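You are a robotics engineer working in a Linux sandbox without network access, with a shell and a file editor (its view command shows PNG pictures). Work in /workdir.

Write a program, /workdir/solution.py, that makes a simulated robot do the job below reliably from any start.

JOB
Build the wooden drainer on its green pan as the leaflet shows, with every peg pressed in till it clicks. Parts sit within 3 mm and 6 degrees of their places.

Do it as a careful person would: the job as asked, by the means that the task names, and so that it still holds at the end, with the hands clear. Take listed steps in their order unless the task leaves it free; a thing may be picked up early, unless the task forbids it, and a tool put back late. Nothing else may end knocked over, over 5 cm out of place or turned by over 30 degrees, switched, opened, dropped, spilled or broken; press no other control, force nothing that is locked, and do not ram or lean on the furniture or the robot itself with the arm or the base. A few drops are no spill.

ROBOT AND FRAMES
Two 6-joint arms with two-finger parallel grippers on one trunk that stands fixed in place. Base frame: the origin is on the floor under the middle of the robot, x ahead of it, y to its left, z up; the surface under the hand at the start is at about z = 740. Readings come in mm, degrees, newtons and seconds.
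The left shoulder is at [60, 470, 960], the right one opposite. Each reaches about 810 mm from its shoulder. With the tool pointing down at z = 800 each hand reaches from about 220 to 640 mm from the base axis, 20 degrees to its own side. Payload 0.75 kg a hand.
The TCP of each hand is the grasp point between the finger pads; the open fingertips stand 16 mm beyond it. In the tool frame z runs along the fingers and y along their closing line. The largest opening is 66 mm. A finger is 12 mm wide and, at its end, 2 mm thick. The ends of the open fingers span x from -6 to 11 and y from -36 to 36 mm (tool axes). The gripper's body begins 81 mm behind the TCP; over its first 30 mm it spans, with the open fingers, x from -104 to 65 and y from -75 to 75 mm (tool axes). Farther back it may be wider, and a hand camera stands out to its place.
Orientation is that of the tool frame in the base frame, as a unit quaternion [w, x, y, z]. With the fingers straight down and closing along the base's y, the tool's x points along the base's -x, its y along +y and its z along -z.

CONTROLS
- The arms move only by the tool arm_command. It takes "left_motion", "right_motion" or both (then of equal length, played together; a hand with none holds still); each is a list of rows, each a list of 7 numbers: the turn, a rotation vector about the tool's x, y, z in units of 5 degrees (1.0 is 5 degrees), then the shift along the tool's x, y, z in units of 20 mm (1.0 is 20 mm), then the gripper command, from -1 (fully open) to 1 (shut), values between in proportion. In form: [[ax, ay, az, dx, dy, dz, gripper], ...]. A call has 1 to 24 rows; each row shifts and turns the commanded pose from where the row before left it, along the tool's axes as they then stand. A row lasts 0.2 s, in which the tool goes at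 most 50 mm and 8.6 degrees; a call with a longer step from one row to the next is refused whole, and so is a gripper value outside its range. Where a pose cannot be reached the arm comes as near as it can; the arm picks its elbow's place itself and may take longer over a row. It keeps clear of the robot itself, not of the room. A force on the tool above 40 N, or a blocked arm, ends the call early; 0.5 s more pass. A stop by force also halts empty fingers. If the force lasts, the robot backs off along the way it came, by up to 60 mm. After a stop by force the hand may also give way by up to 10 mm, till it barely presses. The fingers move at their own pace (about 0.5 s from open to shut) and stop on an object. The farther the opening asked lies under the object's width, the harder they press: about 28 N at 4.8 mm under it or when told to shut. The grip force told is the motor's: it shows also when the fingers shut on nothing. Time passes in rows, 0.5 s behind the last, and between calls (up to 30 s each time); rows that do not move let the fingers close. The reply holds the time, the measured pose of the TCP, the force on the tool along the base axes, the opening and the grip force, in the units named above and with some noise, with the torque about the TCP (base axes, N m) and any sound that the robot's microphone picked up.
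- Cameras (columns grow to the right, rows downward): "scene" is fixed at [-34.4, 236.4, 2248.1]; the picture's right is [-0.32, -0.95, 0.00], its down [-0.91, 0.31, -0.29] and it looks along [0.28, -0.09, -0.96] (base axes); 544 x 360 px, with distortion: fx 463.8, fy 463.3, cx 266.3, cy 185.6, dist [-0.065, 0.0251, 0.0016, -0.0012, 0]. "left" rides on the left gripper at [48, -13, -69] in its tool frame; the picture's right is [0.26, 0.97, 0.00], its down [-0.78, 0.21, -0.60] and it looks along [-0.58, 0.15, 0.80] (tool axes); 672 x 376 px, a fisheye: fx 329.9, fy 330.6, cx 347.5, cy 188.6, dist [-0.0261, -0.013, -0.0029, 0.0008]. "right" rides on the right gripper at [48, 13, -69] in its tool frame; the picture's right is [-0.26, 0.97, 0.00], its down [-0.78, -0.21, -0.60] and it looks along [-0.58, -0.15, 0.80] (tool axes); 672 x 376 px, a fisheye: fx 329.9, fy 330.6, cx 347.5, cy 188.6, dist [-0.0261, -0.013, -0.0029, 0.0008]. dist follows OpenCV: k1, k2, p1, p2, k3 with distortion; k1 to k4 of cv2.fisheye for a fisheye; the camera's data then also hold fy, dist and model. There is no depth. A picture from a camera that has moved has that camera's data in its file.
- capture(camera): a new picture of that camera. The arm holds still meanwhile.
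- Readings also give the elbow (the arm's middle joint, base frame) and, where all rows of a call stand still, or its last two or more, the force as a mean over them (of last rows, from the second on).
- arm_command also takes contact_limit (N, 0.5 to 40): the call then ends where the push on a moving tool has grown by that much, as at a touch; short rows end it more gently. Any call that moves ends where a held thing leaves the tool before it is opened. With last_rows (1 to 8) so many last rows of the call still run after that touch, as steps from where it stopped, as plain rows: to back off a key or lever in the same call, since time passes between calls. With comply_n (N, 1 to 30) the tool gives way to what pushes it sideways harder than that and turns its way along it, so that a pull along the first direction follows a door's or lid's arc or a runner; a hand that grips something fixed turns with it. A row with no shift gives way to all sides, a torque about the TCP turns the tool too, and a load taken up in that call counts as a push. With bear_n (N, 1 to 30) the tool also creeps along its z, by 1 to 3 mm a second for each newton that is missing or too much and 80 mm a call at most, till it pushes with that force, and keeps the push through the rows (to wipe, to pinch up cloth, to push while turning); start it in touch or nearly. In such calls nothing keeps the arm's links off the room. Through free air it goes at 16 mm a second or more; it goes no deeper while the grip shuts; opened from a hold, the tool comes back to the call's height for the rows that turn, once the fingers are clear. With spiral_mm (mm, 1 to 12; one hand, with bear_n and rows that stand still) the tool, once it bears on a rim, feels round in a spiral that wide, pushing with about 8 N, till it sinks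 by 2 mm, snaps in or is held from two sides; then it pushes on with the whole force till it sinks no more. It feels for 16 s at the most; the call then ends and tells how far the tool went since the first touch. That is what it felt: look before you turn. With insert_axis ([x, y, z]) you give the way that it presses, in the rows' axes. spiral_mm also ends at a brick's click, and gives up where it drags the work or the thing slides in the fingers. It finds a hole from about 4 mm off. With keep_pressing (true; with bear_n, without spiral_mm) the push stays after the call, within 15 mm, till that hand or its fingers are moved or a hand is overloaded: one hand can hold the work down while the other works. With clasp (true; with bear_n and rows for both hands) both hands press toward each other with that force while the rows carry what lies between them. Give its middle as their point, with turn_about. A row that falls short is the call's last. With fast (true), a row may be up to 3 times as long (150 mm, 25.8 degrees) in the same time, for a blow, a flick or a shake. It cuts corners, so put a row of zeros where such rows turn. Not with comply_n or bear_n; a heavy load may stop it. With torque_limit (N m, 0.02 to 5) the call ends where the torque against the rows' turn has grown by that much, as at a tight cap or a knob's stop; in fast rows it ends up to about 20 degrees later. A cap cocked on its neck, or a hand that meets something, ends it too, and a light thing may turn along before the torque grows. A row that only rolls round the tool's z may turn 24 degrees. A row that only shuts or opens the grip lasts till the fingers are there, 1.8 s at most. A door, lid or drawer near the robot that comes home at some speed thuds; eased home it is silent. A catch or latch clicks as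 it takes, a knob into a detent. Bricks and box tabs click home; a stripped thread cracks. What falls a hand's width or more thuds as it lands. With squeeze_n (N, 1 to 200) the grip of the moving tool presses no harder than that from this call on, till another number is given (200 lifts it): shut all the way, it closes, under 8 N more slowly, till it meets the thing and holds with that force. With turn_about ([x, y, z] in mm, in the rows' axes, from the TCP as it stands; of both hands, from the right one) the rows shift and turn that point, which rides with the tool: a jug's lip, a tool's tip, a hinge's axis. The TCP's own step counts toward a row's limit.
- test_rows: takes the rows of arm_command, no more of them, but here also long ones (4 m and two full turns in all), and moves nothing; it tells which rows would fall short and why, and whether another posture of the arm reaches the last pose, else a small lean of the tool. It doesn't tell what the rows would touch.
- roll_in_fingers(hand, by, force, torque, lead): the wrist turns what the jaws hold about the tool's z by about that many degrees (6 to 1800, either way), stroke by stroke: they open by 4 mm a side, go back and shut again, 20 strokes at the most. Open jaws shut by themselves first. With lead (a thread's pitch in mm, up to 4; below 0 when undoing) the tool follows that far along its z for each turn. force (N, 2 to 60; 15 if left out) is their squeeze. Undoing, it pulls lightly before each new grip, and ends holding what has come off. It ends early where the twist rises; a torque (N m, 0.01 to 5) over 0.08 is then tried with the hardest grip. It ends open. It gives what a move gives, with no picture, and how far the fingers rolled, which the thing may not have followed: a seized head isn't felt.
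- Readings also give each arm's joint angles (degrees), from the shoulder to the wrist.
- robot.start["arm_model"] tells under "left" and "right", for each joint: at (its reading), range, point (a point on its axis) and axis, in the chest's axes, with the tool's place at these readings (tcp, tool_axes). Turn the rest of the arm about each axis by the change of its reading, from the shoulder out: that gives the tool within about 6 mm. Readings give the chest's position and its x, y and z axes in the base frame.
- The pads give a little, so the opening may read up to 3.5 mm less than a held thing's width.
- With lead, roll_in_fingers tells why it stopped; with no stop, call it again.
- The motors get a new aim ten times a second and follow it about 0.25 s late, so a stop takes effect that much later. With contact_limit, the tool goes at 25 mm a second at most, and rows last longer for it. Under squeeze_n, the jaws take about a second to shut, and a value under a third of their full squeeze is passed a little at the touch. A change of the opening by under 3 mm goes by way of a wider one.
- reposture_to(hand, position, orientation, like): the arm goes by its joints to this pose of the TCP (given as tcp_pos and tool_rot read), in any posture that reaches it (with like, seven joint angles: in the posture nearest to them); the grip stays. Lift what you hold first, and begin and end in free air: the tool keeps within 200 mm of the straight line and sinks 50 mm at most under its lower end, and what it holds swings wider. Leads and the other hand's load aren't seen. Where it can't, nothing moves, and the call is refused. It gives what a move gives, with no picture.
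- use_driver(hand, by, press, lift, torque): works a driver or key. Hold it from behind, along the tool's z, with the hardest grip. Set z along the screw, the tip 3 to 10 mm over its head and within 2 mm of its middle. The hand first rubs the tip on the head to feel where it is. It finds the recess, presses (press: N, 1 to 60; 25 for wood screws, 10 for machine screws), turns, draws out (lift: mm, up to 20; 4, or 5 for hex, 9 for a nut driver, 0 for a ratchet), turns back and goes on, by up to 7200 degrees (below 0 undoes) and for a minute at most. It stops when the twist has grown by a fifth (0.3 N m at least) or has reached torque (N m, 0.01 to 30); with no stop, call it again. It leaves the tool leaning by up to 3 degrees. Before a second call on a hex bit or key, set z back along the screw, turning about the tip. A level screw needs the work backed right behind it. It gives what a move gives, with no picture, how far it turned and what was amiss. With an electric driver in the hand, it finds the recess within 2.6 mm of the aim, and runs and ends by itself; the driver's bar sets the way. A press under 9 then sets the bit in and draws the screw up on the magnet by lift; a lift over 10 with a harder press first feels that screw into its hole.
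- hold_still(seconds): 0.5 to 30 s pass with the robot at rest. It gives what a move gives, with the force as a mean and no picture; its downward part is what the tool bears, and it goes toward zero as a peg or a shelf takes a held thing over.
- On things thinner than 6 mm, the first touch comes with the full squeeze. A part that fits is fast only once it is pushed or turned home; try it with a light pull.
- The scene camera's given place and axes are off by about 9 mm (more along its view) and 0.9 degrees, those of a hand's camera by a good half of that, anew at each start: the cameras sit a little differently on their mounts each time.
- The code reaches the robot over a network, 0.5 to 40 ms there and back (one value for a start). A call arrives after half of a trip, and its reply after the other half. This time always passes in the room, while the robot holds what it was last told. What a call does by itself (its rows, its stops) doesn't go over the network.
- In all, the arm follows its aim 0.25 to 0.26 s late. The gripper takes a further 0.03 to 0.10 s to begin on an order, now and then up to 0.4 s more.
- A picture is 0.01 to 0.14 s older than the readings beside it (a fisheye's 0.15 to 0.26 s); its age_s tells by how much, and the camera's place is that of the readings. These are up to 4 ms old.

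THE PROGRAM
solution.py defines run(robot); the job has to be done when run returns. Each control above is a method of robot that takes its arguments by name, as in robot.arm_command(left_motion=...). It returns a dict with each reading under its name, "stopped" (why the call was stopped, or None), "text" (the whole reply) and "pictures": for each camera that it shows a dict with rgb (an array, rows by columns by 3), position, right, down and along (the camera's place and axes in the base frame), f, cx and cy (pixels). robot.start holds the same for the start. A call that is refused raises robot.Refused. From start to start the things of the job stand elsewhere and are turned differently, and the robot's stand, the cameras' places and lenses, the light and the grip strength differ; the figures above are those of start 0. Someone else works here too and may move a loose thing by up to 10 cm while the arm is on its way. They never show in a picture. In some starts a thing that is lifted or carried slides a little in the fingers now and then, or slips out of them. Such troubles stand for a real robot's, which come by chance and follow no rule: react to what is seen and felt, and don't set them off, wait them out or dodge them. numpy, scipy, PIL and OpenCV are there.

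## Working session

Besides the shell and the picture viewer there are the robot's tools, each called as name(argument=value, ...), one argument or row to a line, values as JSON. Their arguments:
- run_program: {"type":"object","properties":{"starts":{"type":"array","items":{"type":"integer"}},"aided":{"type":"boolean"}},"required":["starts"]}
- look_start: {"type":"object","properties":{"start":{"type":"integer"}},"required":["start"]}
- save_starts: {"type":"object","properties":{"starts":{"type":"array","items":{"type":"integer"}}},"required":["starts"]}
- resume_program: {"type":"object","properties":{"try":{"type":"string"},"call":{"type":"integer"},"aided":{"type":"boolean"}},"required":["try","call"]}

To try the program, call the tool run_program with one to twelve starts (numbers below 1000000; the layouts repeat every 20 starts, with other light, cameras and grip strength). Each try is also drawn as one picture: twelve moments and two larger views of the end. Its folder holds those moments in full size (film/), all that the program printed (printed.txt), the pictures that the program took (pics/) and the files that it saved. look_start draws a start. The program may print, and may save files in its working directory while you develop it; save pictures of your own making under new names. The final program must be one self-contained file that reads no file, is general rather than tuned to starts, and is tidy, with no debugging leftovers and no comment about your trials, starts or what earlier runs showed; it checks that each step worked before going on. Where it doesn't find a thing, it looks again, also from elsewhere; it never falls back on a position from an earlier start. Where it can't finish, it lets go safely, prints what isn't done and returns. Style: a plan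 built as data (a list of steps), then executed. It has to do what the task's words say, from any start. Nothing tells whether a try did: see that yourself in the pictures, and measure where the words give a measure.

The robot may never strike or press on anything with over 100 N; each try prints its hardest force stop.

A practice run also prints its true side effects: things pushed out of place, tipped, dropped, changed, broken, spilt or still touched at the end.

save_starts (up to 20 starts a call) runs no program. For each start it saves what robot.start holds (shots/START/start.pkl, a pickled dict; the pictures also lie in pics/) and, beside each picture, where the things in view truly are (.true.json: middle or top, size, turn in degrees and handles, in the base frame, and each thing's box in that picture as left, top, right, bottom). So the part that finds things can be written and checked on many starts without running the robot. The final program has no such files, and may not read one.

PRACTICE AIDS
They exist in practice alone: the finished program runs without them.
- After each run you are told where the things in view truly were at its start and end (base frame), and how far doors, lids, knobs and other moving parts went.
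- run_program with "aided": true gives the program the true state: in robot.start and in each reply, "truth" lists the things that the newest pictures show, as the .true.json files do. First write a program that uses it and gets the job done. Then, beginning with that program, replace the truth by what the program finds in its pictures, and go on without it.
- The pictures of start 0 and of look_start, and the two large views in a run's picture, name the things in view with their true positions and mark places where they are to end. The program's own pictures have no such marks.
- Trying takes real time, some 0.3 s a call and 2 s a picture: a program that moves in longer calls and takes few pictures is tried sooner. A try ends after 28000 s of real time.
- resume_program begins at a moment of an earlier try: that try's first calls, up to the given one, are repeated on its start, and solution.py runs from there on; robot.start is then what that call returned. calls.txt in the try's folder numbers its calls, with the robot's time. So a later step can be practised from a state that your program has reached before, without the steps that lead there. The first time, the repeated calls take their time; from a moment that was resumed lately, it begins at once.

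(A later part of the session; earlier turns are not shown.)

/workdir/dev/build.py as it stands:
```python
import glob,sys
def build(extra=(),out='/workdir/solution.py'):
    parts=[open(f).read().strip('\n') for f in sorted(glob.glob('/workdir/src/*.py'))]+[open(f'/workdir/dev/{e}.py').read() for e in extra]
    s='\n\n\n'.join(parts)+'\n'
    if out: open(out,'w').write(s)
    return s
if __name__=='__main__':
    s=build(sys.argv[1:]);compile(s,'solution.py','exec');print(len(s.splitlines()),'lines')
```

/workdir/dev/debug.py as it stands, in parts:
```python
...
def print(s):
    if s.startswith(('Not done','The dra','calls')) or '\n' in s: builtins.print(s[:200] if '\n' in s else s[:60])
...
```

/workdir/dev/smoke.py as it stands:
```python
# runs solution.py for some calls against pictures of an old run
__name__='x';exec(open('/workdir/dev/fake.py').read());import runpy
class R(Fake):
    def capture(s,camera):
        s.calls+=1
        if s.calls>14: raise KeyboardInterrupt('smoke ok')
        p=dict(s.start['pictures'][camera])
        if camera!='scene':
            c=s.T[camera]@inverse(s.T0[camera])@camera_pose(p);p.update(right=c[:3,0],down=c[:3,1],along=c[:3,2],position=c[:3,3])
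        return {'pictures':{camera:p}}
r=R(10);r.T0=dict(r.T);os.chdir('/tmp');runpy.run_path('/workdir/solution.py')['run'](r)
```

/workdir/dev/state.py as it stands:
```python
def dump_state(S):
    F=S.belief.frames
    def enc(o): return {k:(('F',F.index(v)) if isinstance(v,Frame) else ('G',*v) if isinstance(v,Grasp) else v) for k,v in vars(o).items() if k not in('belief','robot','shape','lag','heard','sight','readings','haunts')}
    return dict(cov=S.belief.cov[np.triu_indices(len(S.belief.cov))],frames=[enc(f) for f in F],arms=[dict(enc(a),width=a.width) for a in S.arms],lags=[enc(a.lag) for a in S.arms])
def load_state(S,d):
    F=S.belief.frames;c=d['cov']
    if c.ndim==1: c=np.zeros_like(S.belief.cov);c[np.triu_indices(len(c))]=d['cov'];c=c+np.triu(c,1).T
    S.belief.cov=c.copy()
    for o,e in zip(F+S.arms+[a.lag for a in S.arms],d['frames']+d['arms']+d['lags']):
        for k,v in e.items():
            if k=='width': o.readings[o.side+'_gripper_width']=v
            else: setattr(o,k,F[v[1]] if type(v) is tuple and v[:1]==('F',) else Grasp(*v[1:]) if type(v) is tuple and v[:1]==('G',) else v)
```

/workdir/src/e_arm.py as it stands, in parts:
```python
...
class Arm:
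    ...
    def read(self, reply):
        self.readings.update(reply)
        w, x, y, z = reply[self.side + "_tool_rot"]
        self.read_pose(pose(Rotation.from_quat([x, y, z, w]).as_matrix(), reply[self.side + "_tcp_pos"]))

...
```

run_program(
  starts=[24,22,27,37,21,26,31,34,39,28],
)

```text
start 24: the program crashed; ended at 0 s after 0 calls; force stops 0; side effects: none; picture: runs/016_start24/film.png
truly, at the start (base frame, mm): green drainer pan middle [574.0, -30.0, 747.0], turned -90.0 degrees; notched bearer middle [598.0, 243.0, 761.0], turned -94.0 degrees; notched bearer middle [424.0, -42.0, 753.0], turned 6.0 degrees; plate rail middle [593.0, 405.0, 760.0], turned -173.0 degrees; plate rail middle [602.0, 292.0, 760.0], turned -4.0 degrees; glass rail middle [606.0, 342.0, 760.0], turned -4.0 degrees; cream cutlery pot middle [692.0, -472.0, 790.0], turned -113.0 degrees; green pot divider middle [675.0, -298.0, 798.0], turned -90.0 degrees; short drainer peg middle [470.0, -268.0, 786.0], turned -90.0 degrees; short drainer peg middle [470.0, -314.0, 786.0], turned -90.0 degrees; short drainer peg middle [470.0, -360.0, 786.0], turned -90.0 degrees; short drainer peg middle [470.0, -406.0, 786.0], turned -90.0 degrees; short drainer peg middle [470.0, -452.0, 786.0], turned -90.0 degrees; short drainer peg middle [518.0, -268.0, 786.0], turned -90.0 degrees; short drainer peg middle [518.0, -314.0, 786.0], turned -90.0 degrees; short drainer peg middle [518.0, -360.0, 786.0], turned -90.0 degrees
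truly, at the end (base frame, mm): green drainer pan middle [574.0, -30.0, 747.0], turned -90.0 degrees; notched bearer middle [598.0, 243.0, 761.0], turned -94.0 degrees; notched bearer middle [424.0, -42.0, 753.0], turned 6.0 degrees; plate rail middle [593.0, 405.0, 760.0], turned -173.0 degrees; plate rail middle [602.0, 292.0, 760.0], turned -4.0 degrees; glass rail middle [606.0, 342.0, 760.0], turned -4.0 degrees; cream cutlery pot middle [692.0, -472.0, 790.0], turned -113.0 degrees; green pot divider middle [675.0, -298.0, 798.0], turned -90.0 degrees; short drainer peg middle [470.0, -268.0, 786.0], turned -90.0 degrees; short drainer peg middle [470.0, -314.0, 786.0], turned -90.0 degrees; short drainer peg middle [470.0, -360.0, 786.0], turned -90.0 degrees; short drainer peg middle [470.0, -406.0, 786.0], turned -90.0 degrees; short drainer peg middle [470.0, -452.0, 786.0], turned -90.0 degrees; short drainer peg middle [518.0, -268.0, 786.0], turned -90.0 degrees; short drainer peg middle [518.0, -314.0, 786.0], turned -90.0 degrees; short drainer peg middle [518.0, -360.0, 786.0], turned -90.0 degrees
Traceback (most recent call last):
  File "solution.py", line 2214, in run
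    try: (globals().get('experiment') or _run)(Spy(robot))
         ~~~~~~~~~~~~~~~~~~~~~~~~~~~~~~~~~~~~~^^^^^^^^^^^^
  File "solution.py", line 2126, in run
    while plan and builder.carry_out(plan[0]):
                   ~~~~~~~~~~~~~~~~~^^^^^^^^^
  File "solution.py", line 2158, in <lambda>
    setattr(cls,name,lambda *a,**k:fn(old,*a,**k))
                                   ~~^^^^^^^^^^^^
  File "solution.py", line 2200, in _co
    if 'within' not in step.title: log('STEP',step.title.replace('fit the ','').replace(' of the','').replace(' rail',''))
                                   ~~~^^^^^^^^^^^^^^^^^^^^^^^^^^^^^^^^^^^^^^^^^^^^^^^^^^^^^^^^^^^^^^^^^^^^^^^^^^^^^^^^^^^^
  File "solution.py", line 2140, in log
    print(f'[{DBG.n}]',*a,file=DBG.f,flush=True)
    ~~~~~^^^^^^^^^^^^^^^^^^^^^^^^^^^^^^^^^^^^^^^
TypeError: print() got an unexpected keyword argument 'file'

During handling of the above exception, another exception occurred:

Traceback (most recent call last):
  File "solution.py", line 2215, in run
    except BaseException: log(traceback.format_exc());print(traceback.format_exc()[-200:])
                          ~~~^^^^^^^^^^^^^^^^^^^^^^^^
  File "solution.py", line 2140, in log
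    print(f'[{DBG.n}]',*a,file=DBG.f,flush=True)
    ~~~~~^^^^^^^^^^^^^^^^^^^^^^^^^^^^^^^^^^^^^^^
TypeError: print() got an unexpected keyword argument 'file'

start 22: the program crashed; ended at 0 s after 0 calls; force stops 0; side effects: none; picture: runs/016_start22/film.png
truly, at the start (base frame, mm): green drainer pan middle [513.0, 119.0, 747.0], turned 86.0 degrees; notched bearer middle [532.0, 399.0, 761.0], turned -96.0 degrees; notched bearer middle [527.0, 349.0, 761.0], turned -96.0 degrees; plate rail middle [495.0, 567.0, 760.0], turned -19.0 degrees; plate rail middle [537.0, 448.0, 760.0], turned -6.0 degrees; glass rail middle [541.0, 498.0, 760.0], turned -6.0 degrees; cream cutlery pot middle [602.0, -359.0, 788.0], turned -136.0 degrees; green pot divider middle [625.0, -148.0, 798.0], turned -90.0 degrees; short drainer peg middle [420.0, -118.0, 786.0], turned -90.0 degrees; short drainer peg middle [420.0, -164.0, 786.0], turned -90.0 degrees; short drainer peg middle [420.0, -210.0, 786.0], turned -90.0 degrees; short drainer peg middle [420.0, -256.0, 786.0], turned -90.0 degrees; short drainer peg middle [420.0, -302.0, 786.0], turned -90.0 degrees; short drainer peg middle [468.0, -118.0, 786.0], turned -90.0 degrees; short drainer peg middle [468.0, -164.0, 786.0], turned -90.0 degrees; short drainer peg middle [468.0, -210.0, 786.0], turned -90.0 degrees
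truly, at the end (base frame, mm): green drainer pan middle [513.0, 119.0, 747.0], turned 86.0 degrees; notched bearer middle [532.0, 399.0, 761.0], turned -96.0 degrees; notched bearer middle [527.0, 349.0, 761.0], turned -96.0 degrees; plate rail middle [495.0, 567.0, 760.0], turned -19.0 degrees; plate rail middle [537.0, 448.0, 760.0], turned -6.0 degrees; glass rail middle [541.0, 498.0, 760.0], turned -6.0 degrees; cream cutlery pot middle [602.0, -359.0, 788.0], turned -136.0 degrees; green pot divider middle [625.0, -148.0, 798.0], turned -90.0 degrees; short drainer peg middle [420.0, -118.0, 786.0], turned -90.0 degrees; short drainer peg middle [420.0, -164.0, 786.0], turned -90.0 degrees; short drainer peg middle [420.0, -210.0, 786.0], turned -90.0 degrees; short drainer peg middle [420.0, -256.0, 786.0], turned -90.0 degrees; short drainer peg middle [420.0, -302.0, 786.0], turned -90.0 degrees; short drainer peg middle [468.0, -118.0, 786.0], turned -90.0 degrees; short drainer peg middle [468.0, -164.0, 786.0], turned -90.0 degrees; short drainer peg middle [468.0, -210.0, 786.0], turned -90.0 degrees
Traceback (most recent call last):
  File "solution.py", line 2214, in run
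    try: (globals().get('experiment') or _run)(Spy(robot))
         ~~~~~~~~~~~~~~~~~~~~~~~~~~~~~~~~~~~~~^^^^^^^^^^^^
  File "solution.py", line 2126, in run
    while plan and builder.carry_out(plan[0]):
                   ~~~~~~~~~~~~~~~~~^^^^^^^^^
  File "solution.py", line 2158, in <lambda>
    setattr(cls,name,lambda *a,**k:fn(old,*a,**k))
                                   ~~^^^^^^^^^^^^
  File "solution.py", line 2200, in _co
    if 'within' not in step.title: log('STEP',step.title.replace('fit the ','').replace(' of the','').replace(' rail',''))
                                   ~~~^^^^^^^^^^^^^^^^^^^^^^^^^^^^^^^^^^^^^^^^^^^^^^^^^^^^^^^^^^^^^^^^^^^^^^^^^^^^^^^^^^^^
  File "solution.py", line 2140, in log
    print(f'[{DBG.n}]',*a,file=DBG.f,flush=True)
    ~~~~~^^^^^^^^^^^^^^^^^^^^^^^^^^^^^^^^^^^^^^^
TypeError: print() got an unexpected keyword argument 'file'

During handling of the above exception, another exception occurred:

Traceback (most recent call last):
  File "solution.py", line 2215, in run
    except BaseException: log(traceback.format_exc());print(traceback.format_exc()[-200:])
                          ~~~^^^^^^^^^^^^^^^^^^^^^^^^
  File "solution.py", line 2140, in log
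    print(f'[{DBG.n}]',*a,file=DBG.f,flush=True)
    ~~~~~^^^^^^^^^^^^^^^^^^^^^^^^^^^^^^^^^^^^^^^
TypeError: print() got an unexpected keyword argument 'file'

start 27: the program crashed; ended at 0 s after 0 calls; force stops 0; side effects: none; picture: runs/016_start27/film.png
truly, at the start (base frame, mm): green drainer pan middle [554.0, 15.0, 747.0], turned -89.0 degrees; notched bearer middle [549.0, 289.0, 761.0], turned 96.0 degrees; notched bearer middle [566.0, 235.0, 761.0], turned 97.0 degrees; plate rail middle [531.0, 484.0, 757.0], turned -170.0 degrees; plate rail middle [548.0, 353.0, 760.0], turned 4.0 degrees; glass rail middle [544.0, 403.0, 760.0], turned 4.0 degrees; cream cutlery pot middle [488.0, -508.0, 782.0], turned -127.0 degrees; green pot divider middle [625.0, -248.0, 798.0], turned -90.0 degrees; short drainer peg middle [420.0, -218.0, 786.0], turned -90.0 degrees; short drainer peg middle [420.0, -264.0, 786.0], turned -90.0 degrees; short drainer peg middle [420.0, -310.0, 786.0], turned -90.0 degrees; short drainer peg middle [420.0, -356.0, 786.0], turned -90.0 degrees; short drainer peg middle [420.0, -402.0, 786.0], turned -90.0 degrees; short drainer peg middle [468.0, -218.0, 786.0], turned -90.0 degrees; short drainer peg middle [468.0, -264.0, 786.0], turned -90.0 degrees; short drainer peg middle [468.0, -310.0, 786.0], turned -90.0 degrees
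truly, at the end (base frame, mm): green drainer pan middle [554.0, 15.0, 747.0], turned -89.0 degrees; notched bearer middle [549.0, 289.0, 761.0], turned 96.0 degrees; notched bearer middle [566.0, 235.0, 761.0], turned 97.0 degrees; plate rail middle [531.0, 484.0, 757.0], turned -170.0 degrees; plate rail middle [548.0, 353.0, 760.0], turned 4.0 degrees; glass rail middle [544.0, 403.0, 760.0], turned 4.0 degrees; cream cutlery pot middle [488.0, -508.0, 782.0], turned -127.0 degrees; green pot divider middle [625.0, -248.0, 798.0], turned -90.0 degrees; short drainer peg middle [420.0, -218.0, 786.0], turned -90.0 degrees; short drainer peg middle [420.0, -264.0, 786.0], turned -90.0 degrees; short drainer peg middle [420.0, -310.0, 786.0], turned -90.0 degrees; short drainer peg middle [420.0, -356.0, 786.0], turned -90.0 degrees; short drainer peg middle [420.0, -402.0, 786.0], turned -90.0 degrees; short drainer peg middle [468.0, -218.0, 786.0], turned -90.0 degrees; short drainer peg middle [468.0, -264.0, 786.0], turned -90.0 degrees; short drainer peg middle [468.0, -310.0, 786.0], turned -90.0 degrees
Traceback (most recent call last):
  File "solution.py", line 2214, in run
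    try: (globals().get('experiment') or _run)(Spy(robot))
         ~~~~~~~~~~~~~~~~~~~~~~~~~~~~~~~~~~~~~^^^^^^^^^^^^
  File "solution.py", line 2126, in run
    while plan and builder.carry_out(plan[0]):
                   ~~~~~~~~~~~~~~~~~^^^^^^^^^
  File "solution.py", line 2158, in <lambda>
    setattr(cls,name,lambda *a,**k:fn(old,*a,**k))
                                   ~~^^^^^^^^^^^^
  File "solution.py", line 2200, in _co
    if 'within' not in step.title: log('STEP',step.title.replace('fit the ','').replace(' of the','').replace(' rail',''))
                                   ~~~^^^^^^^^^^^^^^^^^^^^^^^^^^^^^^^^^^^^^^^^^^^^^^^^^^^^^^^^^^^^^^^^^^^^^^^^^^^^^^^^^^^^
  File "solution.py", line 2140, in log
    print(f'[{DBG.n}]',*a,file=DBG.f,flush=True)
    ~~~~~^^^^^^^^^^^^^^^^^^^^^^^^^^^^^^^^^^^^^^^
TypeError: print() got an unexpected keyword argument 'file'

During handling of the above exception, another exception occurred:

Traceback (most recent call last):
  File "solution.py", line 2215, in run
    except BaseException: log(traceback.format_exc());print(traceback.format_exc()[-200:])
                          ~~~^^^^^^^^^^^^^^^^^^^^^^^^
  File "solution.py", line 2140, in log
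    print(f'[{DBG.n}]',*a,file=DBG.f,flush=True)
    ~~~~~^^^^^^^^^^^^^^^^^^^^^^^^^^^^^^^^^^^^^^^
TypeError: print() got an unexpected keyword argument 'file'

start 37: the program crashed; ended at 0 s after 0 calls; force stops 0; side effects: none; picture: runs/016_start37/film.png
truly, at the start (base frame, mm): green drainer pan middle [570.0, 74.0, 747.0], turned -88.0 degrees; notched bearer middle [547.0, 361.0, 761.0], turned -84.0 degrees; notched bearer middle [580.0, 274.0, 749.0], turned 89.0 degrees; plate rail middle [498.0, 513.0, 760.0], turned -3.0 degrees; plate rail middle [542.0, 411.0, 760.0], turned 6.0 degrees; glass rail middle [537.0, 461.0, 760.0], turned 6.0 degrees; cream cutlery pot middle [642.0, -377.0, 790.0], turned 159.0 degrees; green pot divider middle [625.0, -198.0, 798.0], turned -90.0 degrees; short drainer peg middle [420.0, -168.0, 786.0], turned -90.0 degrees; short drainer peg middle [420.0, -214.0, 786.0], turned -90.0 degrees; short drainer peg middle [420.0, -260.0, 786.0], turned -90.0 degrees; short drainer peg middle [420.0, -306.0, 786.0], turned -90.0 degrees; short drainer peg middle [420.0, -352.0, 786.0], turned -90.0 degrees; short drainer peg middle [468.0, -168.0, 786.0], turned -90.0 degrees; short drainer peg middle [468.0, -214.0, 786.0], turned -90.0 degrees; short drainer peg middle [468.0, -260.0, 786.0], turned -90.0 degrees
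truly, at the end (base frame, mm): green drainer pan middle [570.0, 74.0, 747.0], turned -88.0 degrees; notched bearer middle [547.0, 361.0, 761.0], turned -84.0 degrees; notched bearer middle [580.0, 274.0, 749.0], turned 89.0 degrees; plate rail middle [498.0, 513.0, 760.0], turned -3.0 degrees; plate rail middle [542.0, 411.0, 760.0], turned 6.0 degrees; glass rail middle [537.0, 461.0, 760.0], turned 6.0 degrees; cream cutlery pot middle [642.0, -377.0, 790.0], turned 159.0 degrees; green pot divider middle [625.0, -198.0, 798.0], turned -90.0 degrees; short drainer peg middle [420.0, -168.0, 786.0], turned -90.0 degrees; short drainer peg middle [420.0, -214.0, 786.0], turned -90.0 degrees; short drainer peg middle [420.0, -260.0, 786.0], turned -90.0 degrees; short drainer peg middle [420.0, -306.0, 786.0], turned -90.0 degrees; short drainer peg middle [420.0, -352.0, 786.0], turned -90.0 degrees; short drainer peg middle [468.0, -168.0, 786.0], turned -90.0 degrees; short drainer peg middle [468.0, -214.0, 786.0], turned -90.0 degrees; short drainer peg middle [468.0, -260.0, 786.0], turned -90.0 degrees
Traceback (most recent call last):
  File "solution.py", line 2214, in run
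    try: (globals().get('experiment') or _run)(Spy(robot))
         ~~~~~~~~~~~~~~~~~~~~~~~~~~~~~~~~~~~~~^^^^^^^^^^^^
  File "solution.py", line 2126, in run
    while plan and builder.carry_out(plan[0]):
                   ~~~~~~~~~~~~~~~~~^^^^^^^^^
  File "solution.py", line 2158, in <lambda>
    setattr(cls,name,lambda *a,**k:fn(old,*a,**k))
                                   ~~^^^^^^^^^^^^
  File "solution.py", line 2200, in _co
    if 'within' not in step.title: log('STEP',step.title.replace('fit the ','').replace(' of the','').replace(' rail',''))
                                   ~~~^^^^^^^^^^^^^^^^^^^^^^^^^^^^^^^^^^^^^^^^^^^^^^^^^^^^^^^^^^^^^^^^^^^^^^^^^^^^^^^^^^^^
  File "solution.py", line 2140, in log
    print(f'[{DBG.n}]',*a,file=DBG.f,flush=True)
    ~~~~~^^^^^^^^^^^^^^^^^^^^^^^^^^^^^^^^^^^^^^^
TypeError: print() got an unexpected keyword argument 'file'

During handling of the above exception, another exception occurred:

Traceback (most recent call last):
  File "solution.py", line 2215, in run
    except BaseException: log(traceback.format_exc());print(traceback.format_exc()[-200:])
                          ~~~^^^^^^^^^^^^^^^^^^^^^^^^
  File "solution.py", line 2140, in log
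    print(f'[{DBG.n}]',*a,file=DBG.f,flush=True)
    ~~~~~^^^^^^^^^^^^^^^^^^^^^^^^^^^^^^^^^^^^^^^
TypeError: print() got an unexpected keyword argument 'file'

start 21: the program crashed; ended at 0 s after 0 calls; force stops 0; side effects: none; picture: runs/016_start21/film.png
truly, at the start (base frame, mm): green drainer pan middle [470.0, 18.0, 747.0], turned -87.0 degrees; notched bearer middle [301.0, 206.0, 760.0], turned -14.0 degrees; notched bearer middle [500.0, 237.0, 761.0], turned 91.0 degrees; plate rail middle [491.0, 492.0, 750.0], turned -10.0 degrees; plate rail middle [448.0, 340.0, 760.0], turned -2.0 degrees; glass rail middle [450.0, 390.0, 760.0], turned -2.0 degrees; cream cutlery pot middle [566.0, -409.0, 790.0], turned 144.0 degrees; green pot divider middle [525.0, -248.0, 798.0], turned -90.0 degrees; short drainer peg middle [320.0, -218.0, 786.0], turned -90.0 degrees; short drainer peg middle [320.0, -264.0, 786.0], turned -90.0 degrees; short drainer peg middle [320.0, -310.0, 786.0], turned -90.0 degrees; short drainer peg middle [320.0, -356.0, 786.0], turned -90.0 degrees; short drainer peg middle [320.0, -402.0, 786.0], turned -90.0 degrees; short drainer peg middle [368.0, -218.0, 786.0], turned -90.0 degrees; short drainer peg middle [368.0, -264.0, 786.0], turned -90.0 degrees; short drainer peg middle [368.0, -310.0, 786.0], turned -90.0 degrees
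truly, at the end (base frame, mm): green drainer pan middle [470.0, 18.0, 747.0], turned -87.0 degrees; notched bearer middle [301.0, 206.0, 760.0], turned -14.0 degrees; notched bearer middle [500.0, 237.0, 761.0], turned 91.0 degrees; plate rail middle [491.0, 492.0, 750.0], turned -10.0 degrees; plate rail middle [448.0, 340.0, 760.0], turned -2.0 degrees; glass rail middle [450.0, 390.0, 760.0], turned -2.0 degrees; cream cutlery pot middle [566.0, -409.0, 790.0], turned 144.0 degrees; green pot divider middle [525.0, -248.0, 798.0], turned -90.0 degrees; short drainer peg middle [320.0, -218.0, 786.0], turned -90.0 degrees; short drainer peg middle [320.0, -264.0, 786.0], turned -90.0 degrees; short drainer peg middle [320.0, -310.0, 786.0], turned -90.0 degrees; short drainer peg middle [320.0, -356.0, 786.0], turned -90.0 degrees; short drainer peg middle [320.0, -402.0, 786.0], turned -90.0 degrees; short drainer peg middle [368.0, -218.0, 786.0], turned -90.0 degrees; short drainer peg middle [368.0, -264.0, 786.0], turned -90.0 degrees; short drainer peg middle [368.0, -310.0, 786.0], turned -90.0 degrees
Traceback (most recent call last):
  File "solution.py", line 2214, in run
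    try: (globals().get('experiment') or _run)(Spy(robot))
         ~~~~~~~~~~~~~~~~~~~~~~~~~~~~~~~~~~~~~^^^^^^^^^^^^
  File "solution.py", line 2126, in run
    while plan and builder.carry_out(plan[0]):
                   ~~~~~~~~~~~~~~~~~^^^^^^^^^
  File "solution.py", line 2158, in <lambda>
    setattr(cls,name,lambda *a,**k:fn(old,*a,**k))
                                   ~~^^^^^^^^^^^^
  File "solution.py", line 2200, in _co
    if 'within' not in step.title: log('STEP',step.title.replace('fit the ','').replace(' of the','').replace(' rail',''))
                                   ~~~^^^^^^^^^^^^^^^^^^^^^^^^^^^^^^^^^^^^^^^^^^^^^^^^^^^^^^^^^^^^^^^^^^^^^^^^^^^^^^^^^^^^
  File "solution.py", line 2140, in log
    print(f'[{DBG.n}]',*a,file=DBG.f,flush=True)
    ~~~~~^^^^^^^^^^^^^^^^^^^^^^^^^^^^^^^^^^^^^^^
TypeError: print() got an unexpected keyword argument 'file'

During handling of the above exception, another exception occurred:

Traceback (most recent call last):
  File "solution.py", line 2215, in run
    except BaseException: log(traceback.format_exc());print(traceback.format_exc()[-200:])
                          ~~~^^^^^^^^^^^^^^^^^^^^^^^^
  File "solution.py", line 2140, in log
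    print(f'[{DBG.n}]',*a,file=DBG.f,flush=True)
    ~~~~~^^^^^^^^^^^^^^^^^^^^^^^^^^^^^^^^^^^^^^^
TypeError: print() got an unexpected keyword argument 'file'

start 26: the program crashed; ended at 0 s after 0 calls; force stops 0; side effects: none; picture: runs/016_start26/film.png
truly, at the start (base frame, mm): green drainer pan middle [427.0, 72.0, 747.0], turned -98.0 degrees; notched bearer middle [425.0, 359.0, 761.0], turned -91.0 degrees; notched bearer middle [425.0, 309.0, 761.0], turned -91.0 degrees; plate rail middle [552.0, 584.0, 757.0], turned -144.0 degrees; plate rail middle [463.0, 405.0, 760.0], turned 0.0 degrees; glass rail middle [426.0, 459.0, 760.0], turned -1.0 degrees; cream cutlery pot middle [416.0, -482.0, 782.0], turned -149.0 degrees; green pot divider middle [525.0, -198.0, 798.0], turned -90.0 degrees; short drainer peg middle [320.0, -168.0, 786.0], turned -90.0 degrees; short drainer peg middle [320.0, -214.0, 786.0], turned -90.0 degrees; short drainer peg middle [320.0, -260.0, 786.0], turned -90.0 degrees; short drainer peg middle [320.0, -306.0, 786.0], turned -90.0 degrees; short drainer peg middle [320.0, -352.0, 786.0], turned -90.0 degrees; short drainer peg middle [368.0, -168.0, 786.0], turned -90.0 degrees; short drainer peg middle [368.0, -214.0, 786.0], turned -90.0 degrees; short drainer peg middle [368.0, -260.0, 786.0], turned -90.0 degrees
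truly, at the end (base frame, mm): green drainer pan middle [427.0, 72.0, 747.0], turned -98.0 degrees; notched bearer middle [425.0, 359.0, 761.0], turned -91.0 degrees; notched bearer middle [425.0, 309.0, 761.0], turned -91.0 degrees; plate rail middle [552.0, 584.0, 757.0], turned -144.0 degrees; plate rail middle [463.0, 405.0, 760.0], turned 0.0 degrees; glass rail middle [426.0, 459.0, 760.0], turned -1.0 degrees; cream cutlery pot middle [416.0, -482.0, 782.0], turned -149.0 degrees; green pot divider middle [525.0, -198.0, 798.0], turned -90.0 degrees; short drainer peg middle [320.0, -168.0, 786.0], turned -90.0 degrees; short drainer peg middle [320.0, -214.0, 786.0], turned -90.0 degrees; short drainer peg middle [320.0, -260.0, 786.0], turned -90.0 degrees; short drainer peg middle [320.0, -306.0, 786.0], turned -90.0 degrees; short drainer peg middle [320.0, -352.0, 786.0], turned -90.0 degrees; short drainer peg middle [368.0, -168.0, 786.0], turned -90.0 degrees; short drainer peg middle [368.0, -214.0, 786.0], turned -90.0 degrees; short drainer peg middle [368.0, -260.0, 786.0], turned -90.0 degrees
Traceback (most recent call last):
  File "solution.py", line 2214, in run
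    try: (globals().get('experiment') or _run)(Spy(robot))
         ~~~~~~~~~~~~~~~~~~~~~~~~~~~~~~~~~~~~~^^^^^^^^^^^^
  File "solution.py", line 2126, in run
    while plan and builder.carry_out(plan[0]):
                   ~~~~~~~~~~~~~~~~~^^^^^^^^^
  File "solution.py", line 2158, in <lambda>
    setattr(cls,name,lambda *a,**k:fn(old,*a,**k))
                                   ~~^^^^^^^^^^^^
  File "solution.py", line 2200, in _co
    if 'within' not in step.title: log('STEP',step.title.replace('fit the ','').replace(' of the','').replace(' rail',''))
                                   ~~~^^^^^^^^^^^^^^^^^^^^^^^^^^^^^^^^^^^^^^^^^^^^^^^^^^^^^^^^^^^^^^^^^^^^^^^^^^^^^^^^^^^^
  File "solution.py", line 2140, in log
    print(f'[{DBG.n}]',*a,file=DBG.f,flush=True)
    ~~~~~^^^^^^^^^^^^^^^^^^^^^^^^^^^^^^^^^^^^^^^
TypeError: print() got an unexpected keyword argument 'file'

During handling of the above exception, another exception occurred:

Traceback (most recent call last):
  File "solution.py", line 2215, in run
    except BaseException: log(traceback.format_exc());print(traceback.format_exc()[-200:])
                          ~~~^^^^^^^^^^^^^^^^^^^^^^^^
  File "solution.py", line 2140, in log
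    print(f'[{DBG.n}]',*a,file=DBG.f,flush=True)
    ~~~~~^^^^^^^^^^^^^^^^^^^^^^^^^^^^^^^^^^^^^^^
TypeError: print() got an unexpected keyword argument 'file'

start 31: the program crashed; ended at 0 s after 0 calls; force stops 0; side effects: none; picture: runs/016_start31/film.png
truly, at the start (base frame, mm): green drainer pan middle [474.0, 63.0, 747.0], turned -89.0 degrees; notched bearer middle [518.0, 612.0, 753.0], turned 99.0 degrees; notched bearer middle [425.0, 320.0, 761.0], turned 57.0 degrees; plate rail middle [490.0, 500.0, 760.0], turned 0.0 degrees; plate rail middle [500.0, 399.0, 760.0], turned 0.0 degrees; glass rail middle [476.0, 465.0, 760.0], turned 0.0 degrees; cream cutlery pot middle [655.0, -361.0, 789.0], turned 41.0 degrees; green pot divider middle [575.0, -198.0, 798.0], turned -90.0 degrees; short drainer peg middle [370.0, -168.0, 786.0], turned -90.0 degrees; short drainer peg middle [370.0, -214.0, 786.0], turned -90.0 degrees; short drainer peg middle [370.0, -260.0, 786.0], turned -90.0 degrees; short drainer peg middle [370.0, -306.0, 786.0], turned -90.0 degrees; short drainer peg middle [370.0, -352.0, 786.0], turned -90.0 degrees; short drainer peg middle [418.0, -168.0, 786.0], turned -90.0 degrees; short drainer peg middle [418.0, -214.0, 786.0], turned -90.0 degrees; short drainer peg middle [418.0, -260.0, 786.0], turned -90.0 degrees
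truly, at the end (base frame, mm): green drainer pan middle [474.0, 63.0, 747.0], turned -89.0 degrees; notched bearer middle [518.0, 612.0, 753.0], turned 99.0 degrees; notched bearer middle [425.0, 320.0, 761.0], turned 57.0 degrees; plate rail middle [490.0, 500.0, 760.0], turned 0.0 degrees; plate rail middle [500.0, 399.0, 760.0], turned 0.0 degrees; glass rail middle [476.0, 465.0, 760.0], turned 0.0 degrees; cream cutlery pot middle [655.0, -361.0, 789.0], turned 41.0 degrees; green pot divider middle [575.0, -198.0, 798.0], turned -90.0 degrees; short drainer peg middle [370.0, -168.0, 786.0], turned -90.0 degrees; short drainer peg middle [370.0, -214.0, 786.0], turned -90.0 degrees; short drainer peg middle [370.0, -260.0, 786.0], turned -90.0 degrees; short drainer peg middle [370.0, -306.0, 786.0], turned -90.0 degrees; short drainer peg middle [370.0, -352.0, 786.0], turned -90.0 degrees; short drainer peg middle [418.0, -168.0, 786.0], turned -90.0 degrees; short drainer peg middle [418.0, -214.0, 786.0], turned -90.0 degrees; short drainer peg middle [418.0, -260.0, 786.0], turned -90.0 degrees
Traceback (most recent call last):
  File "solution.py", line 2214, in run
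    try: (globals().get('experiment') or _run)(Spy(robot))
         ~~~~~~~~~~~~~~~~~~~~~~~~~~~~~~~~~~~~~^^^^^^^^^^^^
  File "solution.py", line 2126, in run
    while plan and builder.carry_out(plan[0]):
                   ~~~~~~~~~~~~~~~~~^^^^^^^^^
  File "solution.py", line 2158, in <lambda>
    setattr(cls,name,lambda *a,**k:fn(old,*a,**k))
                                   ~~^^^^^^^^^^^^
  File "solution.py", line 2200, in _co
    if 'within' not in step.title: log('STEP',step.title.replace('fit the ','').replace(' of the','').replace(' rail',''))
                                   ~~~^^^^^^^^^^^^^^^^^^^^^^^^^^^^^^^^^^^^^^^^^^^^^^^^^^^^^^^^^^^^^^^^^^^^^^^^^^^^^^^^^^^^
  File "solution.py", line 2140, in log
    print(f'[{DBG.n}]',*a,file=DBG.f,flush=True)
    ~~~~~^^^^^^^^^^^^^^^^^^^^^^^^^^^^^^^^^^^^^^^
TypeError: print() got an unexpected keyword argument 'file'

During handling of the above exception, another exception occurred:

Traceback (most recent call last):
  File "solution.py", line 2215, in run
    except BaseException: log(traceback.format_exc());print(traceback.format_exc()[-200:])
                          ~~~^^^^^^^^^^^^^^^^^^^^^^^^
  File "solution.py", line 2140, in log
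    print(f'[{DBG.n}]',*a,file=DBG.f,flush=True)
    ~~~~~^^^^^^^^^^^^^^^^^^^^^^^^^^^^^^^^^^^^^^^
TypeError: print() got an unexpected keyword argument 'file'

start 34: the program crashed; ended at 0 s after 0 calls; force stops 0; side effects: none; picture: runs/016_start34/film.png
truly, at the start (base frame, mm): green drainer pan middle [533.0, 28.0, 747.0], turned -83.0 degrees; notched bearer middle [522.0, 321.0, 761.0], turned -90.0 degrees; notched bearer middle [523.0, 271.0, 761.0], turned -90.0 degrees; plate rail middle [474.0, 553.0, 756.0], turned 36.0 degrees; plate rail middle [522.0, 371.0, 760.0], turned 0.0 degrees; glass rail middle [522.0, 421.0, 760.0], turned 0.0 degrees; cream cutlery pot middle [705.0, -356.0, 789.0], turned 109.0 degrees; green pot divider middle [625.0, -248.0, 798.0], turned -90.0 degrees; short drainer peg middle [420.0, -218.0, 786.0], turned -90.0 degrees; short drainer peg middle [420.0, -264.0, 786.0], turned -90.0 degrees; short drainer peg middle [420.0, -310.0, 786.0], turned -90.0 degrees; short drainer peg middle [420.0, -356.0, 786.0], turned -90.0 degrees; short drainer peg middle [420.0, -402.0, 786.0], turned -90.0 degrees; short drainer peg middle [468.0, -218.0, 786.0], turned -90.0 degrees; short drainer peg middle [468.0, -264.0, 786.0], turned -90.0 degrees; short drainer peg middle [468.0, -310.0, 786.0], turned -90.0 degrees
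truly, at the end (base frame, mm): green drainer pan middle [533.0, 28.0, 747.0], turned -83.0 degrees; notched bearer middle [522.0, 321.0, 761.0], turned -90.0 degrees; notched bearer middle [523.0, 271.0, 761.0], turned -90.0 degrees; plate rail middle [474.0, 553.0, 756.0], turned 36.0 degrees; plate rail middle [522.0, 371.0, 760.0], turned 0.0 degrees; glass rail middle [522.0, 421.0, 760.0], turned 0.0 degrees; cream cutlery pot middle [705.0, -356.0, 789.0], turned 109.0 degrees; green pot divider middle [625.0, -248.0, 798.0], turned -90.0 degrees; short drainer peg middle [420.0, -218.0, 786.0], turned -90.0 degrees; short drainer peg middle [420.0, -264.0, 786.0], turned -90.0 degrees; short drainer peg middle [420.0, -310.0, 786.0], turned -90.0 degrees; short drainer peg middle [420.0, -356.0, 786.0], turned -90.0 degrees; short drainer peg middle [420.0, -402.0, 786.0], turned -90.0 degrees; short drainer peg middle [468.0, -218.0, 786.0], turned -90.0 degrees; short drainer peg middle [468.0, -264.0, 786.0], turned -90.0 degrees; short drainer peg middle [468.0, -310.0, 786.0], turned -90.0 degrees
Traceback (most recent call last):
  File "solution.py", line 2214, in run
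    try: (globals().get('experiment') or _run)(Spy(robot))
         ~~~~~~~~~~~~~~~~~~~~~~~~~~~~~~~~~~~~~^^^^^^^^^^^^
  File "solution.py", line 2126, in run
    while plan and builder.carry_out(plan[0]):
                   ~~~~~~~~~~~~~~~~~^^^^^^^^^
  File "solution.py", line 2158, in <lambda>
    setattr(cls,name,lambda *a,**k:fn(old,*a,**k))
                                   ~~^^^^^^^^^^^^
  File "solution.py", line 2200, in _co
    if 'within' not in step.title: log('STEP',step.title.replace('fit the ','').replace(' of the','').replace(' rail',''))
                                   ~~~^^^^^^^^^^^^^^^^^^^^^^^^^^^^^^^^^^^^^^^^^^^^^^^^^^^^^^^^^^^^^^^^^^^^^^^^^^^^^^^^^^^^
  File "solution.py", line 2140, in log
    print(f'[{DBG.n}]',*a,file=DBG.f,flush=True)
    ~~~~~^^^^^^^^^^^^^^^^^^^^^^^^^^^^^^^^^^^^^^^
TypeError: print() got an unexpected keyword argument 'file'

During handling of the above exception, another exception occurred:

Traceback (most recent call last):
  File "solution.py", line 2215, in run
    except BaseException: log(traceback.format_exc());print(traceback.format_exc()[-200:])
                          ~~~^^^^^^^^^^^^^^^^^^^^^^^^
  File "solution.py", line 2140, in log
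    print(f'[{DBG.n}]',*a,file=DBG.f,flush=True)
    ~~~~~^^^^^^^^^^^^^^^^^^^^^^^^^^^^^^^^^^^^^^^
TypeError: print() got an unexpected keyword argument 'file'

start 39: the program crashed; ended at 0 s after 0 calls; force stops 0; side effects: none; picture: runs/016_start39/film.png
truly, at the start (base frame, mm): green drainer pan middle [452.0, 115.0, 747.0], turned -95.0 degrees; notched bearer middle [532.0, 419.0, 761.0], turned -84.0 degrees; notched bearer middle [388.0, 342.0, 761.0], turned 100.0 degrees; plate rail middle [557.0, 672.0, 752.0], turned 126.0 degrees; plate rail middle [494.0, 453.0, 760.0], turned 8.0 degrees; glass rail middle [414.0, 501.0, 760.0], turned 7.0 degrees; cream cutlery pot middle [600.0, -307.0, 789.0], turned 42.0 degrees; green pot divider middle [525.0, -148.0, 798.0], turned -90.0 degrees; short drainer peg middle [320.0, -118.0, 786.0], turned -90.0 degrees; short drainer peg middle [320.0, -164.0, 786.0], turned -90.0 degrees; short drainer peg middle [320.0, -210.0, 786.0], turned -90.0 degrees; short drainer peg middle [320.0, -256.0, 786.0], turned -90.0 degrees; short drainer peg middle [320.0, -302.0, 786.0], turned -90.0 degrees; short drainer peg middle [368.0, -118.0, 786.0], turned -90.0 degrees; short drainer peg middle [368.0, -164.0, 786.0], turned -90.0 degrees; short drainer peg middle [368.0, -210.0, 786.0], turned -90.0 degrees
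truly, at the end (base frame, mm): green drainer pan middle [452.0, 115.0, 747.0], turned -95.0 degrees; notched bearer middle [532.0, 419.0, 761.0], turned -84.0 degrees; notched bearer middle [388.0, 342.0, 761.0], turned 100.0 degrees; plate rail middle [557.0, 672.0, 752.0], turned 126.0 degrees; plate rail middle [494.0, 453.0, 760.0], turned 8.0 degrees; glass rail middle [414.0, 501.0, 760.0], turned 7.0 degrees; cream cutlery pot middle [600.0, -307.0, 789.0], turned 42.0 degrees; green pot divider middle [525.0, -148.0, 798.0], turned -90.0 degrees; short drainer peg middle [320.0, -118.0, 786.0], turned -90.0 degrees; short drainer peg middle [320.0, -164.0, 786.0], turned -90.0 degrees; short drainer peg middle [320.0, -210.0, 786.0], turned -90.0 degrees; short drainer peg middle [320.0, -256.0, 786.0], turned -90.0 degrees; short drainer peg middle [320.0, -302.0, 786.0], turned -90.0 degrees; short drainer peg middle [368.0, -118.0, 786.0], turned -90.0 degrees; short drainer peg middle [368.0, -164.0, 786.0], turned -90.0 degrees; short drainer peg middle [368.0, -210.0, 786.0], turned -90.0 degrees
Traceback (most recent call last):
  File "solution.py", line 2214, in run
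    try: (globals().get('experiment') or _run)(Spy(robot))
         ~~~~~~~~~~~~~~~~~~~~~~~~~~~~~~~~~~~~~^^^^^^^^^^^^
  File "solution.py", line 2126, in run
    while plan and builder.carry_out(plan[0]):
                   ~~~~~~~~~~~~~~~~~^^^^^^^^^
  File "solution.py", line 2158, in <lambda>
    setattr(cls,name,lambda *a,**k:fn(old,*a,**k))
                                   ~~^^^^^^^^^^^^
  File "solution.py", line 2200, in _co
    if 'within' not in step.title: log('STEP',step.title.replace('fit the ','').replace(' of the','').replace(' rail',''))
                                   ~~~^^^^^^^^^^^^^^^^^^^^^^^^^^^^^^^^^^^^^^^^^^^^^^^^^^^^^^^^^^^^^^^^^^^^^^^^^^^^^^^^^^^^
  File "solution.py", line 2140, in log
    print(f'[{DBG.n}]',*a,file=DBG.f,flush=True)
    ~~~~~^^^^^^^^^^^^^^^^^^^^^^^^^^^^^^^^^^^^^^^
TypeError: print() got an unexpected keyword argument 'file'

During handling of the above exception, another exception occurred:

Traceback (most recent call last):
  File "solution.py", line 2215, in run
    except BaseException: log(traceback.format_exc());print(traceback.format_exc()[-200:])
                          ~~~^^^^^^^^^^^^^^^^^^^^^^^^
  File "solution.py", line 2140, in log
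    print(f'[{DBG.n}]',*a,file=DBG.f,flush=True)
    ~~~~~^^^^^^^^^^^^^^^^^^^^^^^^^^^^^^^^^^^^^^^
TypeError: print() got an unexpected keyword argument 'file'

start 28: the program crashed; ended at 0 s after 0 calls; force stops 0; side effects: none; picture: runs/016_start28/film.png
truly, at the start (base frame, mm): green drainer pan middle [512.0, 117.0, 747.0], turned -93.0 degrees; notched bearer middle [494.0, 394.0, 761.0], turned -91.0 degrees; notched bearer middle [493.0, 344.0, 761.0], turned -91.0 degrees; plate rail middle [522.0, 714.0, 752.0], turned -157.0 degrees; plate rail middle [495.0, 444.0, 760.0], turned -1.0 degrees; glass rail middle [470.0, 535.0, 760.0], turned 176.0 degrees; cream cutlery pot middle [628.0, -300.0, 790.0], turned -114.0 degrees; green pot divider middle [575.0, -148.0, 798.0], turned -90.0 degrees; short drainer peg middle [370.0, -118.0, 786.0], turned -90.0 degrees; short drainer peg middle [370.0, -164.0, 786.0], turned -90.0 degrees; short drainer peg middle [370.0, -210.0, 786.0], turned -90.0 degrees; short drainer peg middle [370.0, -256.0, 786.0], turned -90.0 degrees; short drainer peg middle [370.0, -302.0, 786.0], turned -90.0 degrees; short drainer peg middle [418.0, -118.0, 786.0], turned -90.0 degrees; short drainer peg middle [418.0, -164.0, 786.0], turned -90.0 degrees; short drainer peg middle [418.0, -210.0, 786.0], turned -90.0 degrees
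truly, at the end (base frame, mm): green drainer pan middle [512.0, 117.0, 747.0], turned -93.0 degrees; notched bearer middle [494.0, 394.0, 761.0], turned -91.0 degrees; notched bearer middle [493.0, 344.0, 761.0], turned -91.0 degrees; plate rail middle [522.0, 714.0, 752.0], turned -157.0 degrees; plate rail middle [495.0, 444.0, 760.0], turned -1.0 degrees; glass rail middle [470.0, 535.0, 760.0], turned 176.0 degrees; cream cutlery pot middle [628.0, -300.0, 790.0], turned -114.0 degrees; green pot divider middle [575.0, -148.0, 798.0], turned -90.0 degrees; short drainer peg middle [370.0, -118.0, 786.0], turned -90.0 degrees; short drainer peg middle [370.0, -164.0, 786.0], turned -90.0 degrees; short drainer peg middle [370.0, -210.0, 786.0], turned -90.0 degrees; short drainer peg middle [370.0, -256.0, 786.0], turned -90.0 degrees; short drainer peg middle [370.0, -302.0, 786.0], turned -90.0 degrees; short drainer peg middle [418.0, -118.0, 786.0], turned -90.0 degrees; short drainer peg middle [418.0, -164.0, 786.0], turned -90.0 degrees; short drainer peg middle [418.0, -210.0, 786.0], turned -90.0 degrees
Traceback (most recent call last):
  File "solution.py", line 2214, in run
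    try: (globals().get('experiment') or _run)(Spy(robot))
         ~~~~~~~~~~~~~~~~~~~~~~~~~~~~~~~~~~~~~^^^^^^^^^^^^
  File "solution.py", line 2126, in run
    while plan and builder.carry_out(plan[0]):
                   ~~~~~~~~~~~~~~~~~^^^^^^^^^
  File "solution.py", line 2158, in <lambda>
    setattr(cls,name,lambda *a,**k:fn(old,*a,**k))
                                   ~~^^^^^^^^^^^^
  File "solution.py", line 2200, in _co
    if 'within' not in step.title: log('STEP',step.title.replace('fit the ','').replace(' of the','').replace(' rail',''))
                                   ~~~^^^^^^^^^^^^^^^^^^^^^^^^^^^^^^^^^^^^^^^^^^^^^^^^^^^^^^^^^^^^^^^^^^^^^^^^^^^^^^^^^^^^
  File "solution.py", line 2140, in log
    print(f'[{DBG.n}]',*a,file=DBG.f,flush=True)
    ~~~~~^^^^^^^^^^^^^^^^^^^^^^^^^^^^^^^^^^^^^^^
TypeError: print() got an unexpected keyword argument 'file'

During handling of the above exception, another exception occurred:

Traceback (most recent call last):
  File "solution.py", line 2215, in run
    except BaseException: log(traceback.format_exc());print(traceback.format_exc()[-200:])
                          ~~~^^^^^^^^^^^^^^^^^^^^^^^^
  File "solution.py", line 2140, in log
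    print(f'[{DBG.n}]',*a,file=DBG.f,flush=True)
    ~~~~~^^^^^^^^^^^^^^^^^^^^^^^^^^^^^^^^^^^^^^^
TypeError: print() got an unexpected keyword argument 'file'
```

```bash
cd /workdir && rm -rf runs/016*; sed -i "s/    print(f'\[{DBG.n}\]'/    builtins.print(f'[{DBG.n}]'/" dev/debug.py; python dev/build.py debug; python dev/smoke.py 2>&1 | tail -3; python -m pyflakes solution.py 2>&1 | head -3
```

```text
2218 lines
KeyboardInterrupt: smoke ok

calls 17 sim 36s real 5s cpu 9s
python3.13: No module named pyflakes
```

```bash
cd /workdir && cat > dev/lint.py <<'E'
import dis,builtins,types,glob,re
src='\n'.join(open(f).read() for f in sorted(glob.glob('/workdir/src/*.py')));g={};c=compile(src,'s','exec');exec(c,g)
def walk(c):
    for i in dis.get_instructions(c):
        if i.opname=='LOAD_GLOBAL' and i.argval not in g and not hasattr(builtins,i.argval): print('undefined',i.argval,c.co_name)
    for k in c.co_consts:
        if isinstance(k,types.CodeType): walk(k)
walk(c)
W=re.findall(r'\w+',src)
print('unused',[n for n in set(list(g)+re.findall(r'def (\w+)',src)) if W.count(n)==1 and n!='run'])
known=set(re.findall(r'def (\w+)',src))|{a for l in src.split('\n') if ' = ' in l for a in re.findall(r'self\.(\w+)',l.rsplit(' = ',1)[0])}
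print('attrs?',set(re.findall(r'\b(?:self|scene|planner|arm|seat|thing|builder|giver|taker)\.(\w+)',src))-known)
E
python dev/lint.py
```

```text
unused ['wrap']
attrs? {'arm'}
```

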